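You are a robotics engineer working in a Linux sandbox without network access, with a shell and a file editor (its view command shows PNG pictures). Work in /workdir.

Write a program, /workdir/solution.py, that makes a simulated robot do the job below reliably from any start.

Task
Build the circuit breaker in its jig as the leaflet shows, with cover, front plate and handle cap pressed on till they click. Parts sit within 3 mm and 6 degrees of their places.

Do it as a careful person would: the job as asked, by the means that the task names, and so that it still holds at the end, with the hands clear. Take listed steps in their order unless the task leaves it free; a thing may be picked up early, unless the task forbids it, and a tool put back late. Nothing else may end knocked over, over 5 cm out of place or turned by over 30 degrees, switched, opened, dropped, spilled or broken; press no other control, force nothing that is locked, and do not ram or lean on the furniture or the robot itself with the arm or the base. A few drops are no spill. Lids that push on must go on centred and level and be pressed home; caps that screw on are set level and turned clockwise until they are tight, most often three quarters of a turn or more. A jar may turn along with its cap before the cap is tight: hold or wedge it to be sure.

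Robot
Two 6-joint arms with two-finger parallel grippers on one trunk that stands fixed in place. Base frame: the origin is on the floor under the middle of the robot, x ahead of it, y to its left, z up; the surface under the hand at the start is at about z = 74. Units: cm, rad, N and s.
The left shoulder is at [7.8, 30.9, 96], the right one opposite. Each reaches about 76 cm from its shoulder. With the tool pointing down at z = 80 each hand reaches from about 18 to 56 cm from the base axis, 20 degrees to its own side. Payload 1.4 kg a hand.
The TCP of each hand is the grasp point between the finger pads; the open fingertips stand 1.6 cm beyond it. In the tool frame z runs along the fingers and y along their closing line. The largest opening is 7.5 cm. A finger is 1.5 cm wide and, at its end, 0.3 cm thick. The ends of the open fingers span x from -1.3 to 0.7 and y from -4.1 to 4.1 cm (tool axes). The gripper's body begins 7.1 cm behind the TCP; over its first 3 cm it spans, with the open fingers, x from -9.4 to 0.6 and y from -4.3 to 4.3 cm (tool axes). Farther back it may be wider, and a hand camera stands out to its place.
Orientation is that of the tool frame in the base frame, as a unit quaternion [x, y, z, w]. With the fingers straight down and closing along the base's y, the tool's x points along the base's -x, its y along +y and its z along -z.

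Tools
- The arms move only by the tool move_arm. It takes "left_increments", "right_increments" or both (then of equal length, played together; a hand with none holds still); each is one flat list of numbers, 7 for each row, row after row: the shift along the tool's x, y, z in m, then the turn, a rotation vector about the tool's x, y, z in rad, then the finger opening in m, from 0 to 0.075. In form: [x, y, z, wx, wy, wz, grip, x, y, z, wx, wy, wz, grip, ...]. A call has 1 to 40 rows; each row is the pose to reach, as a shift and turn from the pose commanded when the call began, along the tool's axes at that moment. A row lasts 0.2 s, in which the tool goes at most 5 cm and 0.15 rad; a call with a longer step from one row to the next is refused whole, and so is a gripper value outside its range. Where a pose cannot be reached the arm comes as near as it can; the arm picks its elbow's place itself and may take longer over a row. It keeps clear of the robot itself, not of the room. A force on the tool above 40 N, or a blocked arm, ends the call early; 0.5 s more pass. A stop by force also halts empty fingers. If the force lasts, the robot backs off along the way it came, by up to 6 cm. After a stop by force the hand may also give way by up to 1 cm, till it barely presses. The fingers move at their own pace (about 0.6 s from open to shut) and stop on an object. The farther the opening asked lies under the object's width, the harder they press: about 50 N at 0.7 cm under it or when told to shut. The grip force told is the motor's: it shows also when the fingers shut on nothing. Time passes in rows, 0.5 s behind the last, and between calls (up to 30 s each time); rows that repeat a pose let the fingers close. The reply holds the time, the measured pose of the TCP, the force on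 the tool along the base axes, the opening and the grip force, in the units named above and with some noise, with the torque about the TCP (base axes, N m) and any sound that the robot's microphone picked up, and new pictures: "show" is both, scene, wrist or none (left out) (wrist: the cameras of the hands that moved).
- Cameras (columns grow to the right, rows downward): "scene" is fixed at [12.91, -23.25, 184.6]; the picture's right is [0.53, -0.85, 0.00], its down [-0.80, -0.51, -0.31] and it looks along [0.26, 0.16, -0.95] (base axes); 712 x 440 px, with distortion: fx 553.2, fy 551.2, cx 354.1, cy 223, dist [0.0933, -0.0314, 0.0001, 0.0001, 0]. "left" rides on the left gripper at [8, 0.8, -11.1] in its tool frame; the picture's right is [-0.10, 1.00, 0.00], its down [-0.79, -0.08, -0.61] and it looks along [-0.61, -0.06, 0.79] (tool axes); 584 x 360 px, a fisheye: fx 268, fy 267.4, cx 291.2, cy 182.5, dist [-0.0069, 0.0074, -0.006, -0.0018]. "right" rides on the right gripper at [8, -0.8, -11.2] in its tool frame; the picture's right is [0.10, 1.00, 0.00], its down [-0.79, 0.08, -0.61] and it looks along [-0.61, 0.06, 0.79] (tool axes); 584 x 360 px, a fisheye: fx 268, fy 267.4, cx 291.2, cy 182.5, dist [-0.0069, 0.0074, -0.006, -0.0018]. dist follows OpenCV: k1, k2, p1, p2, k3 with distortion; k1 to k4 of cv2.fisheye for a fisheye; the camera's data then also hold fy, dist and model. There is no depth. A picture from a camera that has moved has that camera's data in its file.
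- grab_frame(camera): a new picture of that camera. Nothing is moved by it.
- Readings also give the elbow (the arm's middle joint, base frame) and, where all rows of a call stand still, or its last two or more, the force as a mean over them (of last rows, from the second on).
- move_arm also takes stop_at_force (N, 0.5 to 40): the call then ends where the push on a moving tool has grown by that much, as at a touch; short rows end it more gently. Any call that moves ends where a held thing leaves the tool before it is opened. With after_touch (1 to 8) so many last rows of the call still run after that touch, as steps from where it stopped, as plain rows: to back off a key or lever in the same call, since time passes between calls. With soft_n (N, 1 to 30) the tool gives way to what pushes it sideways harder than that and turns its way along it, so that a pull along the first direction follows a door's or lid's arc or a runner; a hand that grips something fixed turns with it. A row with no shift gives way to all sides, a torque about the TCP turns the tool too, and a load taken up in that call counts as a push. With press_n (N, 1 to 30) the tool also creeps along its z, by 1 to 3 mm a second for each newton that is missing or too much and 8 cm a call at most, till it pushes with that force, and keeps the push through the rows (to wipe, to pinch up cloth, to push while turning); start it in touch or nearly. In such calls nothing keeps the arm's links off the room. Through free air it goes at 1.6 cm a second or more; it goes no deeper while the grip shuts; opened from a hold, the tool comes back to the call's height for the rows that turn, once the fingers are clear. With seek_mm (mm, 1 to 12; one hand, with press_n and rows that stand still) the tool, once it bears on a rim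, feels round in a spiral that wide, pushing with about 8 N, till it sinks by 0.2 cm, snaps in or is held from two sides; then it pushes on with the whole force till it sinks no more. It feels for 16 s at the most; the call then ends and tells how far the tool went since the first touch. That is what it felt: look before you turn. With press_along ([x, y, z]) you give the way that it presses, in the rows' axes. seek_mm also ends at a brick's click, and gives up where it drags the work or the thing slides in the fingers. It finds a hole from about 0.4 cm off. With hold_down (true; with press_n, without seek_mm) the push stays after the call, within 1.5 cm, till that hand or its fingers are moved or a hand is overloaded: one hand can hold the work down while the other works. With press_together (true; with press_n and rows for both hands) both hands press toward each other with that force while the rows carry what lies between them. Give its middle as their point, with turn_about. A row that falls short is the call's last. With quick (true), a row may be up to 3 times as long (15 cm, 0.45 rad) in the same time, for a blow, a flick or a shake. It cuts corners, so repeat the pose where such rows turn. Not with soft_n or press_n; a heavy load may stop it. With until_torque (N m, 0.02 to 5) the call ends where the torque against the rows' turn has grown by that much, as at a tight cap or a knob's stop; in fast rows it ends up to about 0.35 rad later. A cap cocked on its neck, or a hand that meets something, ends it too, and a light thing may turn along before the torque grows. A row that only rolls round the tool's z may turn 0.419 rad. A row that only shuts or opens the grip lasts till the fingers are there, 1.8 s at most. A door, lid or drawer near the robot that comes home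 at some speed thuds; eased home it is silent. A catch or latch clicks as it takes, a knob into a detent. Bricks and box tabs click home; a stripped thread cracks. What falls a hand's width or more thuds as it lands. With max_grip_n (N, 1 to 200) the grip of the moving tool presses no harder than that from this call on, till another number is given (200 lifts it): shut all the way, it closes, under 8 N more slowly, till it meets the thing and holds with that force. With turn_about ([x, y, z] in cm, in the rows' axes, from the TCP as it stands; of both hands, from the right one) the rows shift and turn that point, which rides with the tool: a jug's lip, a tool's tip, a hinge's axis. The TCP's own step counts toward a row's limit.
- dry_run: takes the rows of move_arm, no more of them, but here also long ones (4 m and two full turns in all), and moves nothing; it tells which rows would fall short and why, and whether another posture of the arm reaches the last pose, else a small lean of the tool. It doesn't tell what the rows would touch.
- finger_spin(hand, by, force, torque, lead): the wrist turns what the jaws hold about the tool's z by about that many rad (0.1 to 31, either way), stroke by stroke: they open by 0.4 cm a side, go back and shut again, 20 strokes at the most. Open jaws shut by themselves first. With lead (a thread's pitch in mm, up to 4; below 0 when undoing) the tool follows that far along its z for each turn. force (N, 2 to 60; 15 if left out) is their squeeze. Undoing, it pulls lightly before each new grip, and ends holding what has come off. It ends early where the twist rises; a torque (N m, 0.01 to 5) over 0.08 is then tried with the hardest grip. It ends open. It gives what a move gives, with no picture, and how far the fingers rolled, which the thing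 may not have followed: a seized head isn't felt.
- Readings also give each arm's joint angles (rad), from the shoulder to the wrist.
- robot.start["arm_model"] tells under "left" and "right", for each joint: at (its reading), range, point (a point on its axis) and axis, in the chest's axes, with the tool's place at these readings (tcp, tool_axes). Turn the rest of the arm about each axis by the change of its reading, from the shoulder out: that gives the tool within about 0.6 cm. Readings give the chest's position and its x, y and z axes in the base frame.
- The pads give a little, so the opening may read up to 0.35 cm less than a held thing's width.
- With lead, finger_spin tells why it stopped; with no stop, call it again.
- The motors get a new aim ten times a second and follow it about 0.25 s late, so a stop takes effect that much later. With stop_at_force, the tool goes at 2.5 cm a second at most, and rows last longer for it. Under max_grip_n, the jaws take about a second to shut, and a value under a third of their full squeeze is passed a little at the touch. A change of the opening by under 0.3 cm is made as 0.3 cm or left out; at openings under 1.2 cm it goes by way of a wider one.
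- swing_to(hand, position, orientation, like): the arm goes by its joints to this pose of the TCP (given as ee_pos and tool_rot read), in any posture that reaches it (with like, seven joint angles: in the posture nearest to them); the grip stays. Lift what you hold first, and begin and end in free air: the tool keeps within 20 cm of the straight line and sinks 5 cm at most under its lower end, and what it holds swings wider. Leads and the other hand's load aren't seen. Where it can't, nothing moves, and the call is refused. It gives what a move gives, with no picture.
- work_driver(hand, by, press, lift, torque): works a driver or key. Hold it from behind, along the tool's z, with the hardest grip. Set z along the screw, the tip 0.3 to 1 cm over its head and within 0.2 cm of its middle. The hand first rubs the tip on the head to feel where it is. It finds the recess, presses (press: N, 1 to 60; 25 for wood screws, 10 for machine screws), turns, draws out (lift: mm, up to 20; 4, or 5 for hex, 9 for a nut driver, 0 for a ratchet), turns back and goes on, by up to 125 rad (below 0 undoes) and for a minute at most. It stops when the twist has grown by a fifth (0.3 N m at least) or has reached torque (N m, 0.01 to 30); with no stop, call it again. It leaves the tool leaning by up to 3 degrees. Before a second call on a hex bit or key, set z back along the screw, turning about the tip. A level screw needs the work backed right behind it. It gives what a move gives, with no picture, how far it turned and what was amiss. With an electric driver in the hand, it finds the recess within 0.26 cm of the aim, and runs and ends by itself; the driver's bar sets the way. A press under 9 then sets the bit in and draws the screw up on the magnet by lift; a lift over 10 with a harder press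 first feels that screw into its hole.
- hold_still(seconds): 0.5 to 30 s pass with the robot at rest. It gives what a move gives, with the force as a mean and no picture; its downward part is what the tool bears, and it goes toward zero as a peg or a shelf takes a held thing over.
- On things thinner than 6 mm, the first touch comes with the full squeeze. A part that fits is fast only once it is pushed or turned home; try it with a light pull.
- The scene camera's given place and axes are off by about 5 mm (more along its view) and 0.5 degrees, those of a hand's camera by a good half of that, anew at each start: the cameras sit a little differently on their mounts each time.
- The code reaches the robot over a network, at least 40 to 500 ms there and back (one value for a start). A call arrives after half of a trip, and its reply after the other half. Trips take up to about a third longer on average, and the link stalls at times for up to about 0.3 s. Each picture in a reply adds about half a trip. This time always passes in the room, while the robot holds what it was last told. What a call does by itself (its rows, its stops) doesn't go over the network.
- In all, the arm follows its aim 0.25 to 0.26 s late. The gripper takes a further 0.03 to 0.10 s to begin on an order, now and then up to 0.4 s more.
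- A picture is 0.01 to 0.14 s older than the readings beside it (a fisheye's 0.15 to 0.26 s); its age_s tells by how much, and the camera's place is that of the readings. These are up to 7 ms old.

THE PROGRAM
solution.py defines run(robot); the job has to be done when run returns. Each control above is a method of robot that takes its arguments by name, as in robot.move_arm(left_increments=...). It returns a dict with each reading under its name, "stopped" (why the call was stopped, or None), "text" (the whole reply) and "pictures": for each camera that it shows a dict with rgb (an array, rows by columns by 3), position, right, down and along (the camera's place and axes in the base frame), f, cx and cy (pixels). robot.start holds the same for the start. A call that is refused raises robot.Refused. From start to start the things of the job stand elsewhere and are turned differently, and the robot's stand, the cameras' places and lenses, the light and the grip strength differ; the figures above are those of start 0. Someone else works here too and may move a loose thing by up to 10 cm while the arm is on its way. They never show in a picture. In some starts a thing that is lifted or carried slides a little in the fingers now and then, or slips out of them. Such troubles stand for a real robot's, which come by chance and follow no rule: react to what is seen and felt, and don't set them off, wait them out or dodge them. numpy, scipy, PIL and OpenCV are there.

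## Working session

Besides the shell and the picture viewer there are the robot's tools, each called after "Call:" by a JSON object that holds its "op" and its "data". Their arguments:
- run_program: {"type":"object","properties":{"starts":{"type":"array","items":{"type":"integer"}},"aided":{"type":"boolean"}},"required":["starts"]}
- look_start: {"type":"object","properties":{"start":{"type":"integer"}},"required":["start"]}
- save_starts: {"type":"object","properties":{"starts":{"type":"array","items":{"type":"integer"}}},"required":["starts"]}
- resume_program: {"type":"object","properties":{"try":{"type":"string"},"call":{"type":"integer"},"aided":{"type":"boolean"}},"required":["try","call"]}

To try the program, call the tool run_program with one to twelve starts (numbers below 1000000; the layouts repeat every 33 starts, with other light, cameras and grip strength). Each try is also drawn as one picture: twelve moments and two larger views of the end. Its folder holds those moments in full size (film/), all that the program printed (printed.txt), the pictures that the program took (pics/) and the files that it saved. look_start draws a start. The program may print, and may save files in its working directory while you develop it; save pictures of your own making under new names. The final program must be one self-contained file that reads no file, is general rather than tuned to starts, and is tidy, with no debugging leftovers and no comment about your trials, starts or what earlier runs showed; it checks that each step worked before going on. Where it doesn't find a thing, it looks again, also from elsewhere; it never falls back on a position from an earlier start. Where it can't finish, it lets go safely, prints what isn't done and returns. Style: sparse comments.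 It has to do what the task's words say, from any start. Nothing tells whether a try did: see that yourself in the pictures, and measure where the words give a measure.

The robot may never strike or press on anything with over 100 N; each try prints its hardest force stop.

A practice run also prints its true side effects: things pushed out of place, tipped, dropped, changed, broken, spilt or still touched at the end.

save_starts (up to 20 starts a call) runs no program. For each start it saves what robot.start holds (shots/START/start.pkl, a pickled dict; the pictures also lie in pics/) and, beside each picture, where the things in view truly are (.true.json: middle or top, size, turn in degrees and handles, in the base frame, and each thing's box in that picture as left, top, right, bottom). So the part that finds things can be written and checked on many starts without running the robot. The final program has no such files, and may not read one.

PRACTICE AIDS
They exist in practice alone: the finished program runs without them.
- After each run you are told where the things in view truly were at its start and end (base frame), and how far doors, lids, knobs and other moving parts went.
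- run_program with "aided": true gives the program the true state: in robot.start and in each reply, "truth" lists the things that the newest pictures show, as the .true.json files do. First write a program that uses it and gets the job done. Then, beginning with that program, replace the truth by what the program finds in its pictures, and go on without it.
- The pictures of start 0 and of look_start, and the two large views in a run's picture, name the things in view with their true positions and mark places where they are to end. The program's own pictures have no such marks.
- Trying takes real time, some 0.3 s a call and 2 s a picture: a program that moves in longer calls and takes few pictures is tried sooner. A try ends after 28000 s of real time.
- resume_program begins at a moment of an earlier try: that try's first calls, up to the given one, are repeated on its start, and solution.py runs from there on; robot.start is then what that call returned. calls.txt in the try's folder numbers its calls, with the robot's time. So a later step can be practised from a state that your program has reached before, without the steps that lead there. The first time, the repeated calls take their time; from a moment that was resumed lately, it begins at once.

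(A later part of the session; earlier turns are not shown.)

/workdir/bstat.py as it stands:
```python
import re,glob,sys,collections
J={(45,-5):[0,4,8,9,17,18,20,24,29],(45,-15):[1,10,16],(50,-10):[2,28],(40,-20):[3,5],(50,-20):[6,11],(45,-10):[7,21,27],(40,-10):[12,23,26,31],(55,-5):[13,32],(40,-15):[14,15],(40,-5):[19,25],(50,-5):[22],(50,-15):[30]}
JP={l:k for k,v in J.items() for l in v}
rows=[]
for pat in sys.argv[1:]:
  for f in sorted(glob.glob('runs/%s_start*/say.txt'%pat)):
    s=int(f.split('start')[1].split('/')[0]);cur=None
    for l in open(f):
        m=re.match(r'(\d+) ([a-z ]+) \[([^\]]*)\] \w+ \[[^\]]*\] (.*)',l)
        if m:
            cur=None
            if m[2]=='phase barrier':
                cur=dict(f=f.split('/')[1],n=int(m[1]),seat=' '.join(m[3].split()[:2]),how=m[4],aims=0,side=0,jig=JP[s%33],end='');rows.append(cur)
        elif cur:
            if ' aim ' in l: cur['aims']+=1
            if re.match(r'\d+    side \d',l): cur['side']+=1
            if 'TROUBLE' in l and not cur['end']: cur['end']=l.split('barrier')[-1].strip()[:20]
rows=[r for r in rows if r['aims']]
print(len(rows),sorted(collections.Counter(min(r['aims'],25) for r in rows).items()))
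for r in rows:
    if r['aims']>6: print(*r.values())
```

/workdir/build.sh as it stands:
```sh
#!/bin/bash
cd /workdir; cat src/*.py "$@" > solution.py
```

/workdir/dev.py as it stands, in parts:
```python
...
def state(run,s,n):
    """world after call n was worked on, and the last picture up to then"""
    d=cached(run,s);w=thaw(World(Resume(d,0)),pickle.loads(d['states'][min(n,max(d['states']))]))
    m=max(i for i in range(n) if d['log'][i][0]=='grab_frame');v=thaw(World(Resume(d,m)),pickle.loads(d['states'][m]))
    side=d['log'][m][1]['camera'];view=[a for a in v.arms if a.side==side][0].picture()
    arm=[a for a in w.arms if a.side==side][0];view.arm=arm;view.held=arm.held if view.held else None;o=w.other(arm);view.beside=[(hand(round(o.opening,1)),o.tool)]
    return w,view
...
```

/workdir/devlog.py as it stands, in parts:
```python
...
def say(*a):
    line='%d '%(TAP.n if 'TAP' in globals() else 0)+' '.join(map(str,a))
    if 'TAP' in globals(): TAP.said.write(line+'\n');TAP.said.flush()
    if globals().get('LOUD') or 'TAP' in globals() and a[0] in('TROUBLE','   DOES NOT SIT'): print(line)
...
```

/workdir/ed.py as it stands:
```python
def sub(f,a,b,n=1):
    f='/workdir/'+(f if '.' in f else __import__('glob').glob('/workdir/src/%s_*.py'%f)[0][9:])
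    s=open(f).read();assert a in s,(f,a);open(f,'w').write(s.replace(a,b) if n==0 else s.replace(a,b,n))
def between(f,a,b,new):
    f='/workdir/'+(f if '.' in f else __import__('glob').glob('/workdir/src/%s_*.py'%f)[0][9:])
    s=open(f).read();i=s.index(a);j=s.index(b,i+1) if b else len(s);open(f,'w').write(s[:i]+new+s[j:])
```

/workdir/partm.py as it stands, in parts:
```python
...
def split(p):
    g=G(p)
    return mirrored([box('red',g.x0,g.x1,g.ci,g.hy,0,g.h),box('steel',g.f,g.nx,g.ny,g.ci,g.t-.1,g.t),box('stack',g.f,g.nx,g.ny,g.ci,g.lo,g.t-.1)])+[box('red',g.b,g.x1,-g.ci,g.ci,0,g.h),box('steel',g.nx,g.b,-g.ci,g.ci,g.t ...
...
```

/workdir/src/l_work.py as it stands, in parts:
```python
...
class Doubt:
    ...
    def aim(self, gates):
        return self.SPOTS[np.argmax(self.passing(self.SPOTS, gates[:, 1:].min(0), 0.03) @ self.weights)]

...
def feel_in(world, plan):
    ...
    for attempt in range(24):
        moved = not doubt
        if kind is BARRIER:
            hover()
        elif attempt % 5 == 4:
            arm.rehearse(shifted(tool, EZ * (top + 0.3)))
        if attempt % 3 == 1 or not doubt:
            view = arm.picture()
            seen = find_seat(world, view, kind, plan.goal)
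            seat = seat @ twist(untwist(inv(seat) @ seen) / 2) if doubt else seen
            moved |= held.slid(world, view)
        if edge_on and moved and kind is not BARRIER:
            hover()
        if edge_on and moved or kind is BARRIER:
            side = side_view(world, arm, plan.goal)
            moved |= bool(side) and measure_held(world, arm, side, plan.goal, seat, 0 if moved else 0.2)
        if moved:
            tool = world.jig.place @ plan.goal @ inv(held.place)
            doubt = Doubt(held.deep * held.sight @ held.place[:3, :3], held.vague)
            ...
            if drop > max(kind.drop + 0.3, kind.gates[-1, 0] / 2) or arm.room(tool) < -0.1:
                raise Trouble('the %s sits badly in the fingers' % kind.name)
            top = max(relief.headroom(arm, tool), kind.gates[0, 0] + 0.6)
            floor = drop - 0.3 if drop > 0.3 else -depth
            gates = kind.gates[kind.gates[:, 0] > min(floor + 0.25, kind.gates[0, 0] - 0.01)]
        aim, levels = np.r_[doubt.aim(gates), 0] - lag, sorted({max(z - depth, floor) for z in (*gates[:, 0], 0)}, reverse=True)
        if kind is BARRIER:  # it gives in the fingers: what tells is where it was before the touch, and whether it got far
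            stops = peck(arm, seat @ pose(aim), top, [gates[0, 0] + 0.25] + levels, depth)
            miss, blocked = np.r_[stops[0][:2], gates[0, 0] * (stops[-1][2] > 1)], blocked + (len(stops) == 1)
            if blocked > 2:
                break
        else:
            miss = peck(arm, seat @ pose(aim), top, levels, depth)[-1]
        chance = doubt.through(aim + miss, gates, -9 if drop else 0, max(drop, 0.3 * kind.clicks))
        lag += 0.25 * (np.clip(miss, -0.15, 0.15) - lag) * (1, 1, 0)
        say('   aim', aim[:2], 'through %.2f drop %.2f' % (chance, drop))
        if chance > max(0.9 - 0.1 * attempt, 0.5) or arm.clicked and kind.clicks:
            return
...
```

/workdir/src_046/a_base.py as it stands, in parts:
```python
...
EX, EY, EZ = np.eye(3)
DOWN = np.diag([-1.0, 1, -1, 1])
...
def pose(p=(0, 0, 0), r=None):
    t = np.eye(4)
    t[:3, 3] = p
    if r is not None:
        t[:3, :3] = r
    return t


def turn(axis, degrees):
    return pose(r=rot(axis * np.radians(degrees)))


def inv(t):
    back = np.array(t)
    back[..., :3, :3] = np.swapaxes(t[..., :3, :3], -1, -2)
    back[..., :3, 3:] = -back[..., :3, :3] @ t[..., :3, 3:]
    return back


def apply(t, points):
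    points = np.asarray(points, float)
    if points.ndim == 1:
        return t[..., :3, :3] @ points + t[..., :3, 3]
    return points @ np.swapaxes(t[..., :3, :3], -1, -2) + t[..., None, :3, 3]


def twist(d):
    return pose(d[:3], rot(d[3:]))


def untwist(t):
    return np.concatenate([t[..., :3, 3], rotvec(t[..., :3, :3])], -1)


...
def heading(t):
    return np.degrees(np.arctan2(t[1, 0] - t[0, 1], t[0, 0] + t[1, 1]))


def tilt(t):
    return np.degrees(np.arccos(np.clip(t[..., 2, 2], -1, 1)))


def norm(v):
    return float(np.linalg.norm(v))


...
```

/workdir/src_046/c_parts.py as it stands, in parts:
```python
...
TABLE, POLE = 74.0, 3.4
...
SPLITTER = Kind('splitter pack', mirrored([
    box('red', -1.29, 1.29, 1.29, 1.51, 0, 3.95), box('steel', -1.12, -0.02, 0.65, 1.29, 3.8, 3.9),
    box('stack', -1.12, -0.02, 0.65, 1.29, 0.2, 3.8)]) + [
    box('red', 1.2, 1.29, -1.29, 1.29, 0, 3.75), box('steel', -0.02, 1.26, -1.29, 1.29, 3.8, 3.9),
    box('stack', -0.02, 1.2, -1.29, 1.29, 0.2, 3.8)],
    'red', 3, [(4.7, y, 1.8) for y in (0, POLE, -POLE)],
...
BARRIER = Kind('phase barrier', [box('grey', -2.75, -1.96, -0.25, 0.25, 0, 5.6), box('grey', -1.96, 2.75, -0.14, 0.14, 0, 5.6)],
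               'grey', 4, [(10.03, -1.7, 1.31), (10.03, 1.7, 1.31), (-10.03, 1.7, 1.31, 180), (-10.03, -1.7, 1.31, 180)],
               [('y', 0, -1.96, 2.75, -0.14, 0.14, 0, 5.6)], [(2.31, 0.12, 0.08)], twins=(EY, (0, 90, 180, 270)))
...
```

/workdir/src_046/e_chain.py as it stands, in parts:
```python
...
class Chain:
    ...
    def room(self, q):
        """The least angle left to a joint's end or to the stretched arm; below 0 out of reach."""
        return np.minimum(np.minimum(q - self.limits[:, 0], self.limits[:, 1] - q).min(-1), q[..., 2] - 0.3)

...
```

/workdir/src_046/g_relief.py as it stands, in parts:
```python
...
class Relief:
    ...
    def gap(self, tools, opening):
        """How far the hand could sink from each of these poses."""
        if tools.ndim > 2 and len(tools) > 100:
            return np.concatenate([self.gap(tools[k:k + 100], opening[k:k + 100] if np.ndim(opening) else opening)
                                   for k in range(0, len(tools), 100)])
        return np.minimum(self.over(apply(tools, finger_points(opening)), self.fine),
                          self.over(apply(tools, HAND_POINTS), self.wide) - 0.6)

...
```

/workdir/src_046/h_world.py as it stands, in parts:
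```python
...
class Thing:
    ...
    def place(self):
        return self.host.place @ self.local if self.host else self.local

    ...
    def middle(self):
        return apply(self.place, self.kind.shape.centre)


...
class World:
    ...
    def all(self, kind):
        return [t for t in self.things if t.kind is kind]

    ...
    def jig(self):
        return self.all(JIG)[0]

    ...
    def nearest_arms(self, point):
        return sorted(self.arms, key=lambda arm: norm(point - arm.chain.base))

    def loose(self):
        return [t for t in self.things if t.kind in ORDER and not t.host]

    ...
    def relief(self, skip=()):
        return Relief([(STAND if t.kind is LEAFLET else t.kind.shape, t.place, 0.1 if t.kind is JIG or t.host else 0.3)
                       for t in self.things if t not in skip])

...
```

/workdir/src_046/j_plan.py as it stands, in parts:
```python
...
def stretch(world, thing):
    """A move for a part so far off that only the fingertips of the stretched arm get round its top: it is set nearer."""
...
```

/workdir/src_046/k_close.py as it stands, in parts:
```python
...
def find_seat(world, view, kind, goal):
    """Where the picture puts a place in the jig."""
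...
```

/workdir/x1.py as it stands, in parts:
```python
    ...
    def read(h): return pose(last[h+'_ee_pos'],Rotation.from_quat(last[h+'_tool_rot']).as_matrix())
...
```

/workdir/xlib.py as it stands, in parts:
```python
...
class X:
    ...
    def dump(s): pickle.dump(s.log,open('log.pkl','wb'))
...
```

```bash
cd /workdir && cat > bend2.py <<'E'
import re,sys,glob,numpy as np,collections
np.set_printoptions(precision=2,suppress=True,linewidth=170)
def vecs(l): return [np.array(v.split(),float) for v in re.findall(r'\[([^\]]*)\]',l)]
D=collections.defaultdict(list)
for f in sorted(sum([glob.glob('runs/%s_*/say.txt'%r) for r in sys.argv[1:]],[])):
    L=open(f).read().split('\n');cur=None
    for i,l in enumerate(L):
        m=re.match(r'\d+ ([a-z][a-z ]+) \[',l)
        if m: cur=l;name=m[1];n=0;jig=None
        if not cur: continue
        if '   jig' in l and jig is None and ('rehearsed' in L[i-1]): jig=(float(l.split()[2]),int(l.split()[3]),vecs(l)[0])
        if '   aim' in l: n+=1
        if '   end' in l and jig:
            if name=='phase barrier': name+=' far' if vecs(cur)[0][0]>0 else ' near'
            D[name].append(np.r_[jig[0],jig[1],jig[2],vecs(l)[0],n]);cur=None
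for k,v in D.items():
    v=np.array(v);print(k,len(v),'attempts %.2f'%v[:,-1].mean())
    for a in (0,1):
        j,e=v[:,2+a],v[:,5+a]
        mad=lambda r:1.48*np.median(abs(r-np.median(r)))
        print('   ','xy'[a],'jig %.2f±%.2f end %.2f±%.2f'%(j.mean(),j.std(),e.mean(),e.std()),' '.join('%.1f:%.3f/%.3f'%(s,mad(e-s*j),np.percentile(abs(e-s*j),90)) for s in (0,0.3,0.5,0.7,1)))
import pickle;pickle.dump(dict(D),open('bend2.pkl','wb'))
E
ls runs | cut -c1-3 | sort -u | tail -12 | tr '\n' ' '; python3 bend2.py 039 040 041 042 043 045 046
```

```text
035 036 037 038 039 040 041 042 043 044 045 046 fixed contact 172 attempts 1.97
    x jig 0.06±0.11 end 0.02±0.13 0.0:0.118/0.220 0.3:0.095/0.174 0.5:0.081/0.165 0.7:0.081/0.142 1.0:0.059/0.150
    y jig -0.08±0.12 end -0.07±0.13 0.0:0.133/0.229 0.3:0.100/0.168 0.5:0.100/0.145 0.7:0.084/0.121 1.0:0.089/0.109
splitter pack 171 attempts 1.19
    x jig 0.01±0.10 end -0.00±0.11 0.0:0.089/0.150 0.3:0.071/0.149 0.5:0.059/0.140 0.7:0.059/0.131 1.0:0.059/0.140
    y jig -0.09±0.08 end -0.10±0.09 0.0:0.089/0.210 0.3:0.071/0.161 0.5:0.067/0.130 0.7:0.061/0.116 1.0:0.059/0.110
trip unit 166 attempts 1.07
    x jig 0.02±0.07 end 0.02±0.08 0.0:0.059/0.145 0.3:0.054/0.114 0.5:0.052/0.110 0.7:0.056/0.102 1.0:0.074/0.090
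    y jig -0.10±0.07 end -0.08±0.09 0.0:0.074/0.185 0.3:0.058/0.139 0.5:0.052/0.107 0.7:0.053/0.086 1.0:0.044/0.085
contact crossbar 55 attempts 1.27
    x jig -0.00±0.09 end 0.01±0.09 0.0:0.059/0.140 0.3:0.049/0.103 0.5:0.052/0.090 0.7:0.052/0.074 1.0:0.044/0.090
    y jig -0.06±0.08 end -0.06±0.11 0.0:0.074/0.200 0.3:0.081/0.185 0.5:0.074/0.170 0.7:0.067/0.159 1.0:0.089/0.174
toggle mechanism 54 attempts 1.57
    x jig -0.02±0.08 end 0.00±0.12 0.0:0.096/0.177 0.3:0.070/0.147 0.5:0.048/0.132 0.7:0.058/0.118 1.0:0.059/0.120
    y jig -0.07±0.06 end -0.09±0.09 0.0:0.096/0.211 0.3:0.079/0.184 0.5:0.070/0.166 0.7:0.061/0.148 1.0:0.044/0.144
cover 54 attempts 1.50
    x jig 0.09±0.05 end -0.00±0.06 0.0:0.044/0.104 0.3:0.042/0.108 0.5:0.044/0.124 0.7:0.057/0.148 1.0:0.074/0.180
    y jig -0.08±0.08 end 0.04±0.09 0.0:0.096/0.161 0.3:0.101/0.177 0.5:0.104/0.185 0.7:0.091/0.195 1.0:0.089/0.227
alarm switch 54 attempts 1.11
    x jig 0.07±0.04 end 0.08±0.05 0.0:0.044/0.137 0.3:0.041/0.114 0.5:0.037/0.090 0.7:0.039/0.078 1.0:0.030/0.067
    y jig -0.08±0.06 end -0.05±0.06 0.0:0.059/0.124 0.3:0.047/0.084 0.5:0.048/0.076 0.7:0.047/0.069 1.0:0.052/0.090
shunt release 54 attempts 1.31
    x jig 0.06±0.04 end 0.05±0.06 0.0:0.044/0.120 0.3:0.042/0.094 0.5:0.037/0.075 0.7:0.038/0.068 1.0:0.037/0.067
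    y jig -0.08±0.08 end -0.03±0.06 0.0:0.059/0.107 0.3:0.053/0.095 0.5:0.067/0.114 0.7:0.076/0.140 1.0:0.096/0.174
front plate 54 attempts 1.59
    x jig 0.07±0.04 end 0.02±0.06 0.0:0.052/0.100 0.3:0.051/0.083 0.5:0.052/0.084 0.7:0.052/0.097 1.0:0.059/0.110
    y jig -0.06±0.06 end 0.03±0.08 0.0:0.081/0.117 0.3:0.073/0.130 0.5:0.074/0.142 0.7:0.074/0.176 1.0:0.089/0.211
handle cap 54 attempts 1.57
    x jig -0.01±0.07 end 0.03±0.08 0.0:0.089/0.147 0.3:0.092/0.150 0.5:0.092/0.152 0.7:0.111/0.148 1.0:0.133/0.174
    y jig 0.01±0.08 end 0.00±0.08 0.0:0.089/0.120 0.3:0.078/0.130 0.5:0.081/0.129 0.7:0.101/0.134 1.0:0.104/0.147
phase barrier far 109 attempts 1.85
    x jig 0.00±0.10 end 0.06±0.13 0.0:0.104/0.222 0.3:0.104/0.208 0.5:0.096/0.198 0.7:0.090/0.188 1.0:0.089/0.180
    y jig -0.00±0.09 end -0.04±0.11 0.0:0.059/0.112 0.3:0.044/0.091 0.5:0.037/0.095 0.7:0.040/0.099 1.0:0.059/0.112
phase barrier near 109 attempts 2.22
    x jig 0.03±0.13 end 0.00±0.13 0.0:0.148/0.200 0.3:0.117/0.158 0.5:0.089/0.141 0.7:0.081/0.124 1.0:0.089/0.130
    y jig 0.00±0.08 end 0.00±0.08 0.0:0.074/0.120 0.3:0.065/0.107 0.5:0.059/0.110 0.7:0.064/0.111 1.0:0.074/0.140
```

```bash
cd /workdir && for f in runs/0[2-4]*_start*/say.txt; do n=$(grep -c 'TROUBLE the phase barrier slipped' $f); if [ $n -gt 0 ]; then d=$(dirname $f); echo $d $n $(head -1 $f | cut -c1-30) '|' $(grep -h 'Stopped\|built\|Not sure' $d/printed.txt | cut -c1-110); fi; done; echo; cat runs/0[2-4]*_start*/say.txt | grep -o 'TROUBLE.*slipped' | sort | uniq -c; ls -d runs/0[2-4]*_start*/say.txt | wc -l
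```

```text
runs/022_start1 2 40 MARK 0 | Stopped: it cannot be taken hold of where it lies. Not fitted: phase barrier, phase barrier.
runs/022_start12 2 40 MARK 0 | Stopped: it cannot be taken hold of where it lies. Not fitted: phase barrier, phase barrier.
runs/022_start19 2 40 MARK 0 | Stopped: the fingers missed the phase barrier. Not fitted: phase barrier.
runs/022_start2 2 40 MARK 0 | Stopped: no phase barrier is to be seen. Not fitted: phase barrier, phase barrier.
runs/022_start22 2 40 MARK 0 | Stopped: it cannot be taken hold of where it lies. Not fitted: phase barrier, phase barrier.
runs/022_start3 1 40 MARK 0 | Stopped: the fingers missed the phase barrier. Not fitted: phase barrier, phase barrier, phase barrier, phase
runs/022_start32 2 40 MARK 0 | Stopped: it cannot be taken hold of where it lies. Not fitted: phase barrier, phase barrier.
runs/022_start4 2 40 MARK 0 | Stopped: it cannot be taken hold of where it lies. Not fitted: phase barrier, phase barrier.
runs/022_start6 2 40 MARK 0 | Stopped: it cannot be taken hold of where it lies. Not fitted: phase barrier.
runs/022_start7 2 40 MARK 0 | Stopped: the fingers missed the phase barrier. Not fitted: phase barrier, phase barrier.
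runs/024_start1 2 40 MARK 0 | The circuit breaker is built.
runs/024_start10 2 40 MARK 0 | Stopped: the phase barrier is not where it was. Not fitted: phase barrier, phase barrier, phase barrier, phase
runs/024_start12 2 40 MARK 0 | Stopped: the phase barrier is not where it was. Not fitted: phase barrier, phase barrier.
runs/024_start14 2 40 MARK 0 | Stopped: the phase barrier is not where it was. Not fitted: phase barrier, phase barrier.
runs/024_start19 2 40 MARK 0 | Stopped: the phase barrier is not where it was. Not fitted: phase barrier.
runs/024_start2 2 40 MARK 0 | The circuit breaker is built.
runs/024_start22 2 40 MARK 0 | The circuit breaker is built.
runs/024_start3 2 40 MARK 0 | Stopped: the right hand does not get where it should. Not fitted: phase barrier.
runs/024_start32 2 40 MARK 0 | Stopped: the spot for the phase barrier is not free. Not fitted: phase barrier.
runs/024_start4 2 40 MARK 0 | Stopped: the phase barrier is not where it was. Not fitted: phase barrier.
runs/024_start6 2 40 MARK 0 | The circuit breaker is built.
runs/024_start7 2 40 MARK 0 | Stopped: the phase barrier is not where it was. Not fitted: phase barrier.
runs/028_start115 1 40 MARK 0 | The circuit breaker is built.
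runs/028_start120 1 40 MARK 0 | The circuit breaker is built.
runs/040_start158 1 199 MARK 0 | The circuit breaker is built.
runs/045_start184 1 40 MARK 0 | The circuit breaker is built.

      2 TROUBLE the contact crossbar slipped
      6 TROUBLE the cover slipped
     35 TROUBLE the fixed contact slipped
      3 TROUBLE the handle cap slipped
     47 TROUBLE the phase barrier slipped
      1 TROUBLE the shunt release slipped
     21 TROUBLE the splitter pack slipped
      6 TROUBLE the toggle mechanism slipped
     22 TROUBLE the trip unit slipped
170
```

```bash
cd /workdir && for d in runs/02[5-9]_start* runs/0[34]*_start*; do r=$(grep -h 'Stopped\|Not sure\|Error' $d/printed.txt | cut -c1-130); if [ -n "$r" ]; then echo $d $r; fi; done
```

```text
runs/025_start110 Stopped: no toggle mechanism is to be seen. Not fitted: toggle mechanism, cover, alarm switch, shunt release, front plate, handle
runs/026_start11 Stopped: the fixed contact lies askew in the jig, out of reach of the fingers. Not fitted: splitter pack, splitter pack, splitter
runs/026_start14 Stopped: the trip unit lies askew in the jig, out of reach of the fingers. Not fitted: contact crossbar, toggle mechanism, cover,
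runs/026_start19 Stopped: a move was refused: row 1 steps farther than a row can; nothing moved. Not fitted: .
runs/026_start4 Stopped: the alarm switch lies askew in the jig, out of reach of the fingers. Not fitted: shunt release, front plate, handle cap,
runs/026_start7 Stopped: the spot for the handle cap is not free. Not fitted: phase barrier, phase barrier, phase barrier, phase barrier.
runs/026_start9 Stopped: the trip unit lies askew in the jig, out of reach of the fingers. Not fitted: contact crossbar, toggle mechanism, cover,
runs/028_start117 Stopped: the fingers do not get down round the trip unit. Not fitted: trip unit, contact crossbar, toggle mechanism, cover, alarm
runs/029_start132 Stopped: the contact crossbar does not go in. Not fitted: contact crossbar, toggle mechanism, cover, alarm switch, shunt release,
runs/031_start46 Stopped: the splitter pack is not where it was. Not fitted: splitter pack.
runs/032_start13 raise ValueError('end') ValueError: end
runs/034_start13 Stopped: the splitter pack cannot be taken hold of where it lies. Not fitted: splitter pack.
runs/035_start13 Stopped: the splitter pack cannot be taken hold of where it lies. Not fitted: splitter pack.
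runs/039_start158 Stopped: the fingers missed the trip unit. Not fitted: trip unit, trip unit, trip unit, contact crossbar, toggle mechanism, cover,
runs/041_start164 Stopped: the fixed contact is not where it was. Not fitted: fixed contact, splitter pack, splitter pack, splitter pack, trip unit,
runs/042_start201 Stopped: the alarm switch is not where it was. Not fitted: alarm switch, shunt release, front plate, handle cap, phase barrier, ph
runs/042_start205 Stopped: the splitter pack is not where it was. Not fitted: splitter pack, trip unit, trip unit, trip unit, contact crossbar, togg
runs/042_start208 Stopped: the phase barrier is not where it was. Not fitted: phase barrier.
runs/042_start209 Stopped: no toggle mechanism is to be seen. Not fitted: toggle mechanism, cover, alarm switch, shunt release, front plate, handle
runs/042_start210 Stopped: no phase barrier is to be seen. Not fitted: phase barrier.
runs/042_start211 Stopped: the trip unit is not where it was. Not fitted: trip unit, trip unit, contact crossbar, toggle mechanism, cover, alarm swi
runs/044_start178 Stopped: the splitter pack cannot be taken hold of where it lies. Not fitted: splitter pack, trip unit, trip unit, trip unit, cont
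runs/046_start196 Stopped: the phase barrier cannot be taken hold of where it lies. Not fitted: phase barrier.
grep: runs/030_start13/printed.txt: No such file or directory
```

```bash
cd /workdir && python3 - <<'E'
from ed import *
sub('l',"""            seen = find_seat(world, view, kind, plan.goal)
            seat = seat @ twist(untwist(inv(seat) @ seen) / 2) if doubt else seen
""","""            seen, known = find_seat(world, view, kind, plan.goal), world.jig.place @ plan.goal
            if kind is BARRIER:  # little of the jig shows from over its ends
                seen = known @ twist(np.clip(untwist(inv(known) @ seen), -0.2, 0.2) / 2)
            seat = seat @ twist(untwist(inv(seat) @ seen) / 2) if doubt else seen
""")
sub('l',"""            miss, blocked = np.r_[stops[0][:2], gates[0, 0] * (stops[-1][2] > 1)], blocked + (len(stops) == 1)
""","""            miss, blocked = np.r_[stops[0][:2], 0 if -0.55 < stops[-1][2] < 1 else gates[0, 0]], blocked + (len(stops) == 1)
""")
E
python3 bstat.py 046; for s in 199 214; do awk '$1>=664' runs/046_start$s/say.txt | grep  'jig\|aim\|phase\|side' | cut -c1-100 | head -48; done
```

```text
50 [(1, 33), (2, 11), (3, 2), (6, 1), (8, 1), (11, 1), (12, 1)]
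046_start197 608 10.03 1.7 Ly45/45>[30.  0.]=12.2 then phas [53. 30.] Ry45/45=0.0 12 12 (55, -5) 
046_start199 672 -10.03 -1.7 Ly20/20=1.9 8 0 (45, -15) 
046_start214 686 -10.03 -1.7 Ly20/20=1.9 11 0 (45, -15) 
664    aim [-0. -0.] through 0.96 drop 0.00
668    jig 0.77 501 [-0.06 -0.19  0.  ] [-0.31 -0.04  0.14]
668    side sits 0.13 [ 0.01  0.   -0.3 ] [ 0. -1.  0.]
672    jig 0.69 875 [-0.05 -0.25  0.19] [-0.21 -0.1   0.41]
672 phase barrier [-10.03  -1.7    1.31] phas [46. 19.] Ly20/20=1.9
682    jig 0.73 571 [-0.2   0.1   0.45] [0.19 0.09 0.06]
684    aim [-0. -0.] through 0.00 drop 0.00
686    jig 0.71 546 [-0.18 -0.02  0.28] [0.03 0.04 0.09]
688    aim [-0.06 -0.  ] through 0.00 drop 0.00
691    aim [-0.02  0.04] through 0.00 drop 0.00
694    aim [-0.07 -0.06] through 0.00 drop 0.00
696    jig 0.75 548 [-0.21 -0.05  0.28] [0.1  0.1  0.09]
698    aim [-0.01 -0.11] through 0.00 drop 0.00
701    aim [ 0.04 -0.02] through 0.00 drop 0.00
704    aim [-0.    0.06] through 0.00 drop 0.00
706    jig 0.75 546 [-0.14  0.    0.26] [ 0.02  0.1  -0.  ]
710    aim [ 0.05 -0.11] through 0.98 drop 0.00
714    jig 0.78 555 [-0.16 -0.06  0.28] [0.07 0.13 0.19]
667    jig 0.78 616 [-0.08 -0.09 -0.07] [-0.2  -0.04 -0.05]
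667    side sits 0.36 [0.05 0.   0.05] [0. 3. 0.]
667 phase barrier [-10.03   1.7    1.31] phas [49. 20.] Ly10/10=1.4
678    jig 0.78 476 [-0.25 -0.02  0.28] [-0.16  0.14  0.09]
682    aim [-0. -0.] through 0.98 drop 0.00
686    jig 0.82 485 [-0.22 -0.08  0.27] [-0.15 -0.14  0.14]
686 phase barrier [-10.03  -1.7    1.31] phas [47. 20.] Ly20/20=1.9
697    jig 0.75 528 [-0.01  0.08  0.21] [ 0.07 -0.23 -0.01]
699    aim [-0. -0.] through 0.00 drop 0.00
701    jig 0.72 535 [-0.23 -0.05  0.23] [ 0.15 -0.18  0.18]
703    aim [-0.02 -0.02] through 0.00 drop 0.00
706    aim [-0.02 -0.08] through 0.00 drop 0.00
709    aim [-0.08 -0.09] through 0.00 drop 0.00
711    jig 0.77 523 [-0.23 -0.06  0.21] [ 0.11 -0.19  0.2 ]
713    aim [-0.01 -0.15] through 0.00 drop 0.00
716    aim [-0.06 -0.1 ] through 0.00 drop 0.00
719    aim [-0.07 -0.04] through 0.00 drop 0.00
721    jig 0.75 520 [-0.24 -0.05  0.22] [ 0.07 -0.2   0.22]
723    aim [-0.02  0.13] through 0.00 drop 0.00
726    aim [ 0.01 -0.05] through 0.00 drop 0.00
729    aim [-0.03  0.11] through 0.00 drop 0.00
731    jig 0.72 527 [-0.25 -0.07  0.21] [-0.03 -0.18  0.18]
735    aim [ 0.26 -0.05] through 0.97 drop 0.00
739    jig 0.75 519 [-0.13 -0.02  0.2 ] [ 0.04 -0.22  0.12]
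```

```bash
cd /workdir && for d in runs/*_start{13,46,79,145,178,211}; do [ -f $d/say.txt ] && { echo == $d; grep -A6 '=30.0' $d/say.txt | grep -v 'rehearsed\|MARK' | cut -c1-150 | head -14; }; done; ls runs/044_start178 runs/045_start178; sed -n '/^SPLITTER/,/^TRIP/p' src/c_parts.py
```

```text
== runs/017_start13
== runs/018_start13
== runs/031_start13
== runs/032_start13
== runs/033_start13
== runs/034_start13
164 splitter pack [69.9  18.15 74.  ] spli [79. 17.] Lx59/59>[70. 18.]=30.0
170    sight 0.92+0.71 [0.16 0.01 0.24] 0.6
170    solved [-0.03  0.01 -0.1 ] [ 0.18 -0.05  0.  ]
170 TROUBLE something stands next to the splitter pack
--
174 splitter pack [69.17 18.07 74.  ] spli [79. 16.] Lx61/61>[69. 18.]=30.0
177    sight 0.97+0.49 [ 0.86  0.08 -0.06] 9.5
177 TROUBLE something stands next to the splitter pack
179    still there? trip unit [68.24  6.36 76.16] 1.27 [0.76]
179    still there? splitter pack [79.78 16.3  75.97] 1.71 [0.74]
179    looked; missing []
--
181 splitter pack [70.14 17.88 74.  ] spli [79. 16.] Lx59/59>[70. 18.]=30.0
184    sight 0.97+0.71 [-0.1   0.29  0.09] -0.1
== runs/035_start13
164 splitter pack [68.91 18.34 74.  ] spli [79. 17.] Lx60/60>[69. 18.]=30.0
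170    sight 0.98+0.48 [1.35 0.02 0.1 ] 10.7
170 TROUBLE something stands next to the splitter pack
172    still there? trip unit [68.28  6.33 76.16] 1.23 [0.75]
--
206 splitter pack [68.89 18.24 74.  ] spli [79. 16.] Lx61/61>[69. 18.]=30.0
209    sight 0.96+0.49 [ 1.21 -0.14 -0.11] 11.0
210    at [ 3.38  0.63 -1.14] [-0.59  4.8   1.01] [-2.6  0.8  7.4]
211    at [ 3.77  0.61 -1.32] [-0.44  5.05  1.05] [-3.   0.8  8.2]
212    at [ 3.91  0.87 -1.54] [-0.75  5.04  0.97] [-7.   1.2 10.2]
213    at [ 3.84  0.76 -1.4 ] [-0.61  5.11  0.75] [-6.3  1.4  8. ]
== runs/036_start13
164 splitter pack [68.91 18.34 74.  ] spli [79. 17.] Lx61/61>[69. 18.]=30.0
170    at [-0.08 -0.    0.07] [-0.09 -0.25  0.08] [ 1.8  0.3 -0.1]
171    grip 2.59 of 0.60
172    held 0.27 [0. 0. 0.] [0. 0. 0.] bias -0.06
== runs/031_start46
== runs/037_start46
241 splitter pack [68.85 18.25 74.  ] spli [79. 16.] Lx61/61>[69. 18.]=30.0
246    at [0.71 0.17 0.22] [0.01 0.68 0.16] [ 2.7 -0.1  0.3]
247    at [ 0.13 -0.02 -0.01] [-0.11  0.26 -0.  ] [-3.8  1.3  0.6]
248    grip 2.59 of 0.60
249    held 0.37 [-0.11 -0.03 -0.05] [ 0.02 -0.   -0.02] bias -0.06
== runs/045_start178
168 splitter pack [68.82 18.35 74.  ] spli [79. 17.] Lx61/61>[69. 18.]=30.0
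172    at [-0.07  0.15 -0.03] [-0.04  0.28  0.15] [-2.8  0.5  1.6]
173    grip 2.52 of 0.60
174    held 0.28 [-0.  0. -0.] [0. 0. 0.] bias -0.07
177    still 0.73 of 0.73
== runs/042_start211
250 splitter pack [68.95 18.42 74.  ] spli [79. 17.] Lx62/62>[69. 18.]=30.0
255    at [-0.06 -0.02 -0.04] [-0.04 -0.03 -0.05] [-1.2  0.6  0.9]
256    grip 0.75 of 0.60
257    held 0.16 [-0.  0.  0.] [0. 0. 0.] bias -0.06
runs/044_start178:
calls.txt
film.png
printed.txt
solution.py

runs/045_start178:
calls.txt
film
film.png
log.stream
pics
printed.txt
say.txt
solution.py
SPLITTER = Kind('splitter pack', mirrored([
    box('red', -1.29, 1.29, 1.29, 1.51, 0, 3.95), box('steel', -1.12, -0.02, 0.65, 1.29, 3.8, 3.9),
    box('stack', -1.12, -0.02, 0.65, 1.29, 0.2, 3.8)]) + [
    box('red', 1.2, 1.29, -1.29, 1.29, 0, 3.75), box('steel', -0.02, 1.26, -1.29, 1.29, 3.8, 3.9),
    box('stack', -0.02, 1.2, -1.29, 1.29, 0.2, 3.8)],
    'red', 3, [(4.7, y, 1.8) for y in (0, POLE, -POLE)],
    [('yz', 0, -1.29, 1.29, -1.51, 1.51, 0, 3.95), ('x', 0.2, -1.29, 1.29, 0.65, 1.51, 0, 3.9),
     ('x', 0.2, -1.29, 1.29, -1.51, -0.65, 0, 3.9)], [(1.82, 0.11, 0.11)], drop=1.15)
TRIP = Kind('trip unit', lug(-0.97, -2.45) + mirrored([box('brown', -0.53, 2.45, 1.3, 1.51, 0, 4.25)]) + [
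```

```bash
cd /workdir && cat runs/044_start178/printed.txt | cut -c1-200; timeout 560 ./py <<'E'
import dev;from dev import *;dev.LOUD=False
import time
w,v=state('045',178,168)
sp=[t for t in w.all(SPLITTER) if t.middle[0]>75][0]
print(sp.middle,heading(sp.place),[ (t.kind.name,t.middle.round()) for t in w.loose() if norm(t.middle-sp.middle)<20])
for xy in ((78.7,18),(80,17),(81,16)):
  for yaw in (0,30,60,90,135):
    sp.local=pose((*xy,TABLE))@turn(EZ,yaw)
    t0=time.time();p=stretch(w,sp)
    print(xy,yaw,p.cost, '' if np.isinf(p.cost) else (apply(sp.place@p.grasp,EZ*1.63)-sp.middle,tilt(sp.place@p.grasp@DOWN),p.goal[:2,3]),'%.1f'%(time.time()-t0))
E
```

```text
Stopped: the splitter pack cannot be taken hold of where it lies. Not fitted: splitter pack, trip unit, trip unit, trip unit, contact crossbar, toggle mechanism, cover, alarm switch, shunt release, frTraceback (most recent call last):
  File "/workdir/q_5941.py", line 4, in <module>
    w,v=state('045',178,168)
        ~~~~~^^^^^^^^^^^^^^^
  File "/workdir/dev.py", line 83, in state
    d=cached(run,s);w=thaw(World(Resume(d,0)),pickle.loads(d['states'][min(n,max(d['states']))]))
  File "/workdir/dev.py", line 80, in cached
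    def cached(run,s): return runlog(run,s)
                              ~~~~~~^^^^^^^
  File "/workdir/dev.py", line 42, in runlog
    f=glob.glob(f'/workdir/runs/{run:03d}_start{s if s is not None else "*"}')[0]
                                ^^^^^^^^^
ValueError: Unknown format code 'd' for object of type 'str'
```

```bash
cd /workdir && timeout 560 ./py <<'E'
import dev;from dev import *;dev.LOUD=False
import time
w,v=state(45,178,168)
sp=[t for t in w.all(SPLITTER) if t.middle[0]>75][0]
print(sp.middle,heading(sp.place),[ (t.kind.name,t.middle.round()) for t in w.loose() if norm(t.middle-sp.middle)<20])
for xy in ((78.7,18),(80,17),(81,16)):
  for yaw in (0,30,60,90,135):
    sp.local=pose((*xy,TABLE))@turn(EZ,yaw)
    t0=time.time();p=stretch(w,sp)
    print(xy,yaw,p.cost, '' if np.isinf(p.cost) else (apply(sp.place@p.grasp,EZ*1.63)-sp.middle,round(tilt(sp.place@p.grasp@DOWN)),p.goal[:2,3]),'%.1f'%(time.time()-t0))
E
tail -30 runs/044_start178/calls.txt | cut -c1-160
```

```text
[78.65 16.53 75.97] 48.024534052838156 [('trip unit', array([68.,  6., 76.])), ('splitter pack', array([79., 17., 76.]))]
(78.7, 18) 0 30 (array([ 0.1 , -0.02,  1.48]), 62, array([68.87, 16.16])) 0.4
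(78.7, 18) 30 30 (array([ 0.1 , -0.02,  1.48]), 62, array([68.87, 16.16])) 0.4
(78.7, 18) 60 30 (array([ 0.1 , -0.02,  1.48]), 62, array([68.87, 16.16])) 0.4
(78.7, 18) 90 30 (array([ 0.1 , -0.02,  1.48]), 62, array([68.87, 16.16])) 0.4
(78.7, 18) 135 30 (array([ 0.1 , -0.02,  1.48]), 62, array([68.87, 16.16])) 0.4
(80, 17) 0 30 (array([-1.28,  0.23,  1.48]), 62, array([70.15, 15.26])) 1.4
(80, 17) 30 30 (array([-1.28,  0.23,  1.48]), 62, array([70.15, 15.26])) 1.4
(80, 17) 60 30 (array([-1.28,  0.23,  1.48]), 62, array([70.15, 15.26])) 1.4
(80, 17) 90 30 (array([-1.28,  0.23,  1.48]), 62, array([70.15, 15.26])) 1.4
(80, 17) 135 30 (array([-1.28,  0.23,  1.48]), 62, array([70.15, 15.26])) 1.4
(81, 16) 0 inf  1.4
(81, 16) 30 inf  1.4
(81, 16) 60 inf  1.5
(81, 16) 90 inf  1.4
(81, 16) 135 inf  1.5
218 669.4 s grab_frame
219 678.0 s move_arm
220 678.3 s grab_frame
221 681.4 s move_arm
222 681.7 s grab_frame
223 689.3 s move_arm
224 689.6 s grab_frame
225 692.6 s move_arm
226 692.9 s grab_frame
227 701.6 s move_arm
228 702.0 s grab_frame
229 705.0 s move_arm
230 705.3 s grab_frame
231 713.6 s move_arm
232 713.9 s grab_frame
233 717.0 s move_arm
234 717.3 s grab_frame
235 725.5 s move_arm
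236 725.8 s grab_frame
237 728.9 s move_arm
238 729.2 s grab_frame
239 737.4 s move_arm
240 737.7 s grab_frame
241 740.7 s move_arm
242 741.0 s grab_frame
243 749.2 s move_arm
244 749.5 s grab_frame
245 752.6 s move_arm
246 752.9 s grab_frame
247 765.2 s move_arm
```

View /workdir/runs/044_start178/film.png

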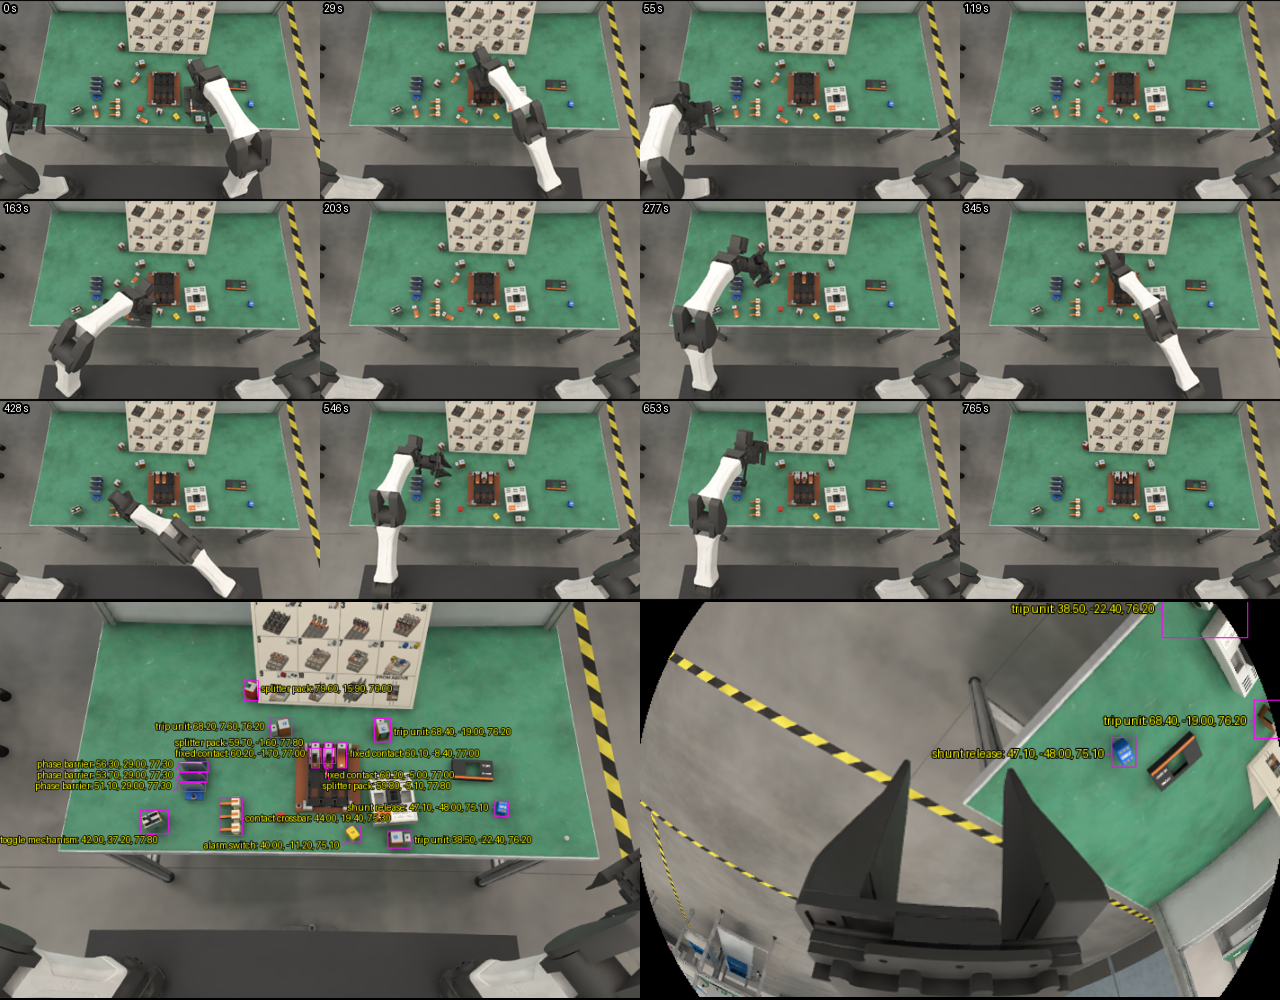

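```bash
cd /workdir && cat src/e_chain.py | sed -n 1,81p; timeout 560 ./py <<'E'
import dev;from dev import *;dev.LOUD=False
w,v=state(45,178,168)
sp=[t for t in w.all(SPLITTER) if t.middle[0]>75][0]
sp.local=pose((79.6,15.9,TABLE))@turn(EZ,20)
arm=w.nearest_arms(sp.middle)[0];relief=w.relief()
points=apply(sp.place,SPLITTER.shape.marks)
top,(x,y,_)=np.r_[sp.middle[:2],points[:,2].max()-0.5],sp.middle-arm.chain.base
bearing=np.degrees(np.arctan2(y,x))
for m in (0.15,0.2,0.25,0.3,0.4):
  for ahead,lean in itertools.product(np.arange(0.6,-3,-0.1),range(45,75)):
    tool=pose(top)@turn(EZ,bearing)@pose(EX*ahead)@turn(EY,-lean)@DOWN@pose(EZ*-1.63)
    if arm.chain.room(arm.aim(tool)+(0,0,m,0,0,0))>0 and relief.gap(tool,7)>-0.45:
        print(m,'%.1f'%ahead,lean,arm.aim(tool),relief.gap(tool,7));break
E
```

```text
# ---------------------------------------------------------------- arm kinematics

class Chain:
    """Closed-form kinematics of one arm; the methods take stacks of poses or of joint angles."""

    def __init__(self, start, side):
        model = start['arm_model'][side]
        joints = [0, 1, 3, 4, 5, 6]
        point = np.array(model['point'])[joints] + start['chest position']
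        axis = np.array(model['axis'])[joints]
        tool = pose(np.array(model['tcp']) + start['chest position'],
                    Rotation.from_matrix(np.array(model['tool_axes']).T).as_matrix())
        wrist = point[5] + axis[5] * ((point[4] - point[5]) @ axis[5])
        self.base = np.r_[point[0, :2], point[1, 2]]
        self.shoulder = norm(point[1] - self.base)
        self.links = np.linalg.norm(np.diff(np.vstack([point[1:4], wrist]), axis=0), axis=1)
        self.wrist = apply(inv(tool), wrist)
        q = self.inverse(tool)
        sense = np.sign((self.axes(q) * axis).sum(1))[:, None]
        self.limits = q[:, None] + np.sort(sense * (np.array(model['range']) - np.array(model['at'])[:, None])[joints])

    def inverse(self, t):
        x, z = t[..., :3, 0], t[..., :3, 2]
        w = t[..., :3, 3] + t[..., :3, :3] @ self.wrist - self.base
        swing = np.arctan2(w[..., 1], w[..., 0])
        out = np.stack([np.cos(swing), np.sin(swing), 0 * swing], -1)
        side = np.cross(EZ, out)
        dip = np.arctan2(-z[..., 2], (z * out).sum(-1))
        hinge = -np.sin(dip)[..., None] * out - np.cos(dip)[..., None] * EZ
        a, b, c = self.links
        r = np.hypot(w[..., 0], w[..., 1]) - self.shoulder - c * np.cos(dip)
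        h = w[..., 2] + c * np.sin(dip)
        fold = (r * r + h * h - a * a - b * b) / (2 * a * b)
        elbow = np.arccos(np.clip(fold, -1, 1))
        lift = -np.arctan2(h, r) - np.arctan2(b * np.sin(elbow), a + b * np.cos(elbow))
        return np.stack([swing, lift, elbow, dip - lift - elbow, -np.arcsin(np.clip((z * side).sum(-1), -1, 1)),
                         np.arctan2((np.cross(hinge, x) * z).sum(-1), (hinge * x).sum(-1))], -1)

    def room(self, q):
        """The least angle left to a joint's end or to the stretched arm; below 0 out of reach."""
        return np.minimum(np.minimum(q - self.limits[:, 0], self.limits[:, 1] - q).min(-1), q[..., 2] - 0.3)

    def within(self, q):
        bend = np.maximum(0.12 - q[..., 2:3], 0) * (0, -0.5, 1, -0.5, 0, 0)
        return np.clip(q + bend, self.limits[:, 0] + 0.01, self.limits[:, 1] - 0.01)

    def joints(self, q):
        """Places of the shoulder, the elbow and the two wrist joints."""
        out = np.stack([np.cos(q[..., 0]), np.sin(q[..., 0]), 0 * q[..., 0]], -1)[..., None, :]
        dip = np.cumsum(q[..., 1:4], -1)[..., None]
        steps = self.links[:, None] * (np.cos(dip) * out - np.sin(dip) * EZ)
        return self.base + np.cumsum(np.concatenate([self.shoulder * out, steps], -2), -2)

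    def axes(self, q):
        c, s, dip = np.cos(q[..., 0]), np.sin(q[..., 0]), q[..., 1:4].sum(-1)
        side = np.stack([-s, c, 0 * s], -1)
        link = np.stack([c * np.cos(dip), s * np.cos(dip), -np.sin(dip)], -1)
        z = link * np.cos(q[..., 4:5]) - side * np.sin(q[..., 4:5])
        return np.stack([0 * side + EZ, side, side, side, np.cross(side, link), z], -2)

    def forward(self, q):
        axes = self.axes(q)
        hinge, z = axes[..., 4, :], axes[..., 5, :]
        x = hinge * np.cos(q[..., 5:]) + np.cross(z, hinge) * np.sin(q[..., 5:])
        t = np.zeros(q.shape[:-1] + (4, 4))
        t[..., :3, :3] = np.stack([x, np.cross(z, x), z], -1)
        t[..., :3, 3], t[..., 3, 3] = self.joints(q)[..., 3, :] - t[..., :3, :3] @ self.wrist, 1
        return t

    def loads(self, q):
        """How much the arm's own weight bears on each joint."""
        places, axes, hand = self.joints(q), self.axes(q), apply(self.forward(q), (-4, 0, -12))

        def lever(joint, point):
            return np.cross(axes[..., joint, :], point - places[..., joint - 1, :])[..., 2] / 40

        elbow, wrist = places[..., 1, :], places[..., 2, :]
        return np.stack([0 * q[..., 0], (lever(1, hand) + 0.8 * lever(1, wrist) + lever(1, elbow)) / 2,
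                         lever(2, hand) + 0.5 * lever(2, wrist), lever(3, hand), lever(4, hand), 0 * q[..., 0]], -1)
0.15 -1.5 61 [-0.18 -0.05  0.21  0.38 -0.02  0.01] -0.4275042489236256
0.2 -1.5 61 [-0.18 -0.05  0.21  0.38 -0.02  0.01] -0.4275042489236256
0.25 -1.5 61 [-0.18 -0.05  0.21  0.38 -0.02  0.01] -0.4275042489236256
0.3 -1.5 60 [-0.18  0.02  0.04  0.49 -0.02  0.01] -0.427676134990719
0.4 -1.5 55 [-0.18  0.01 -0.    0.63 -0.02  0.01] -0.4286136021806328
```

```bash
cd /workdir && ./build.sh devlog.py; python3 -c "import ast;ast.parse(open('solution.py').read())"; rm -rf src_047; cp -r src src_047; rm -f runs/045_*/log.stream; ls resume.txt 2>/dev/null
```

```text
(no output)
```

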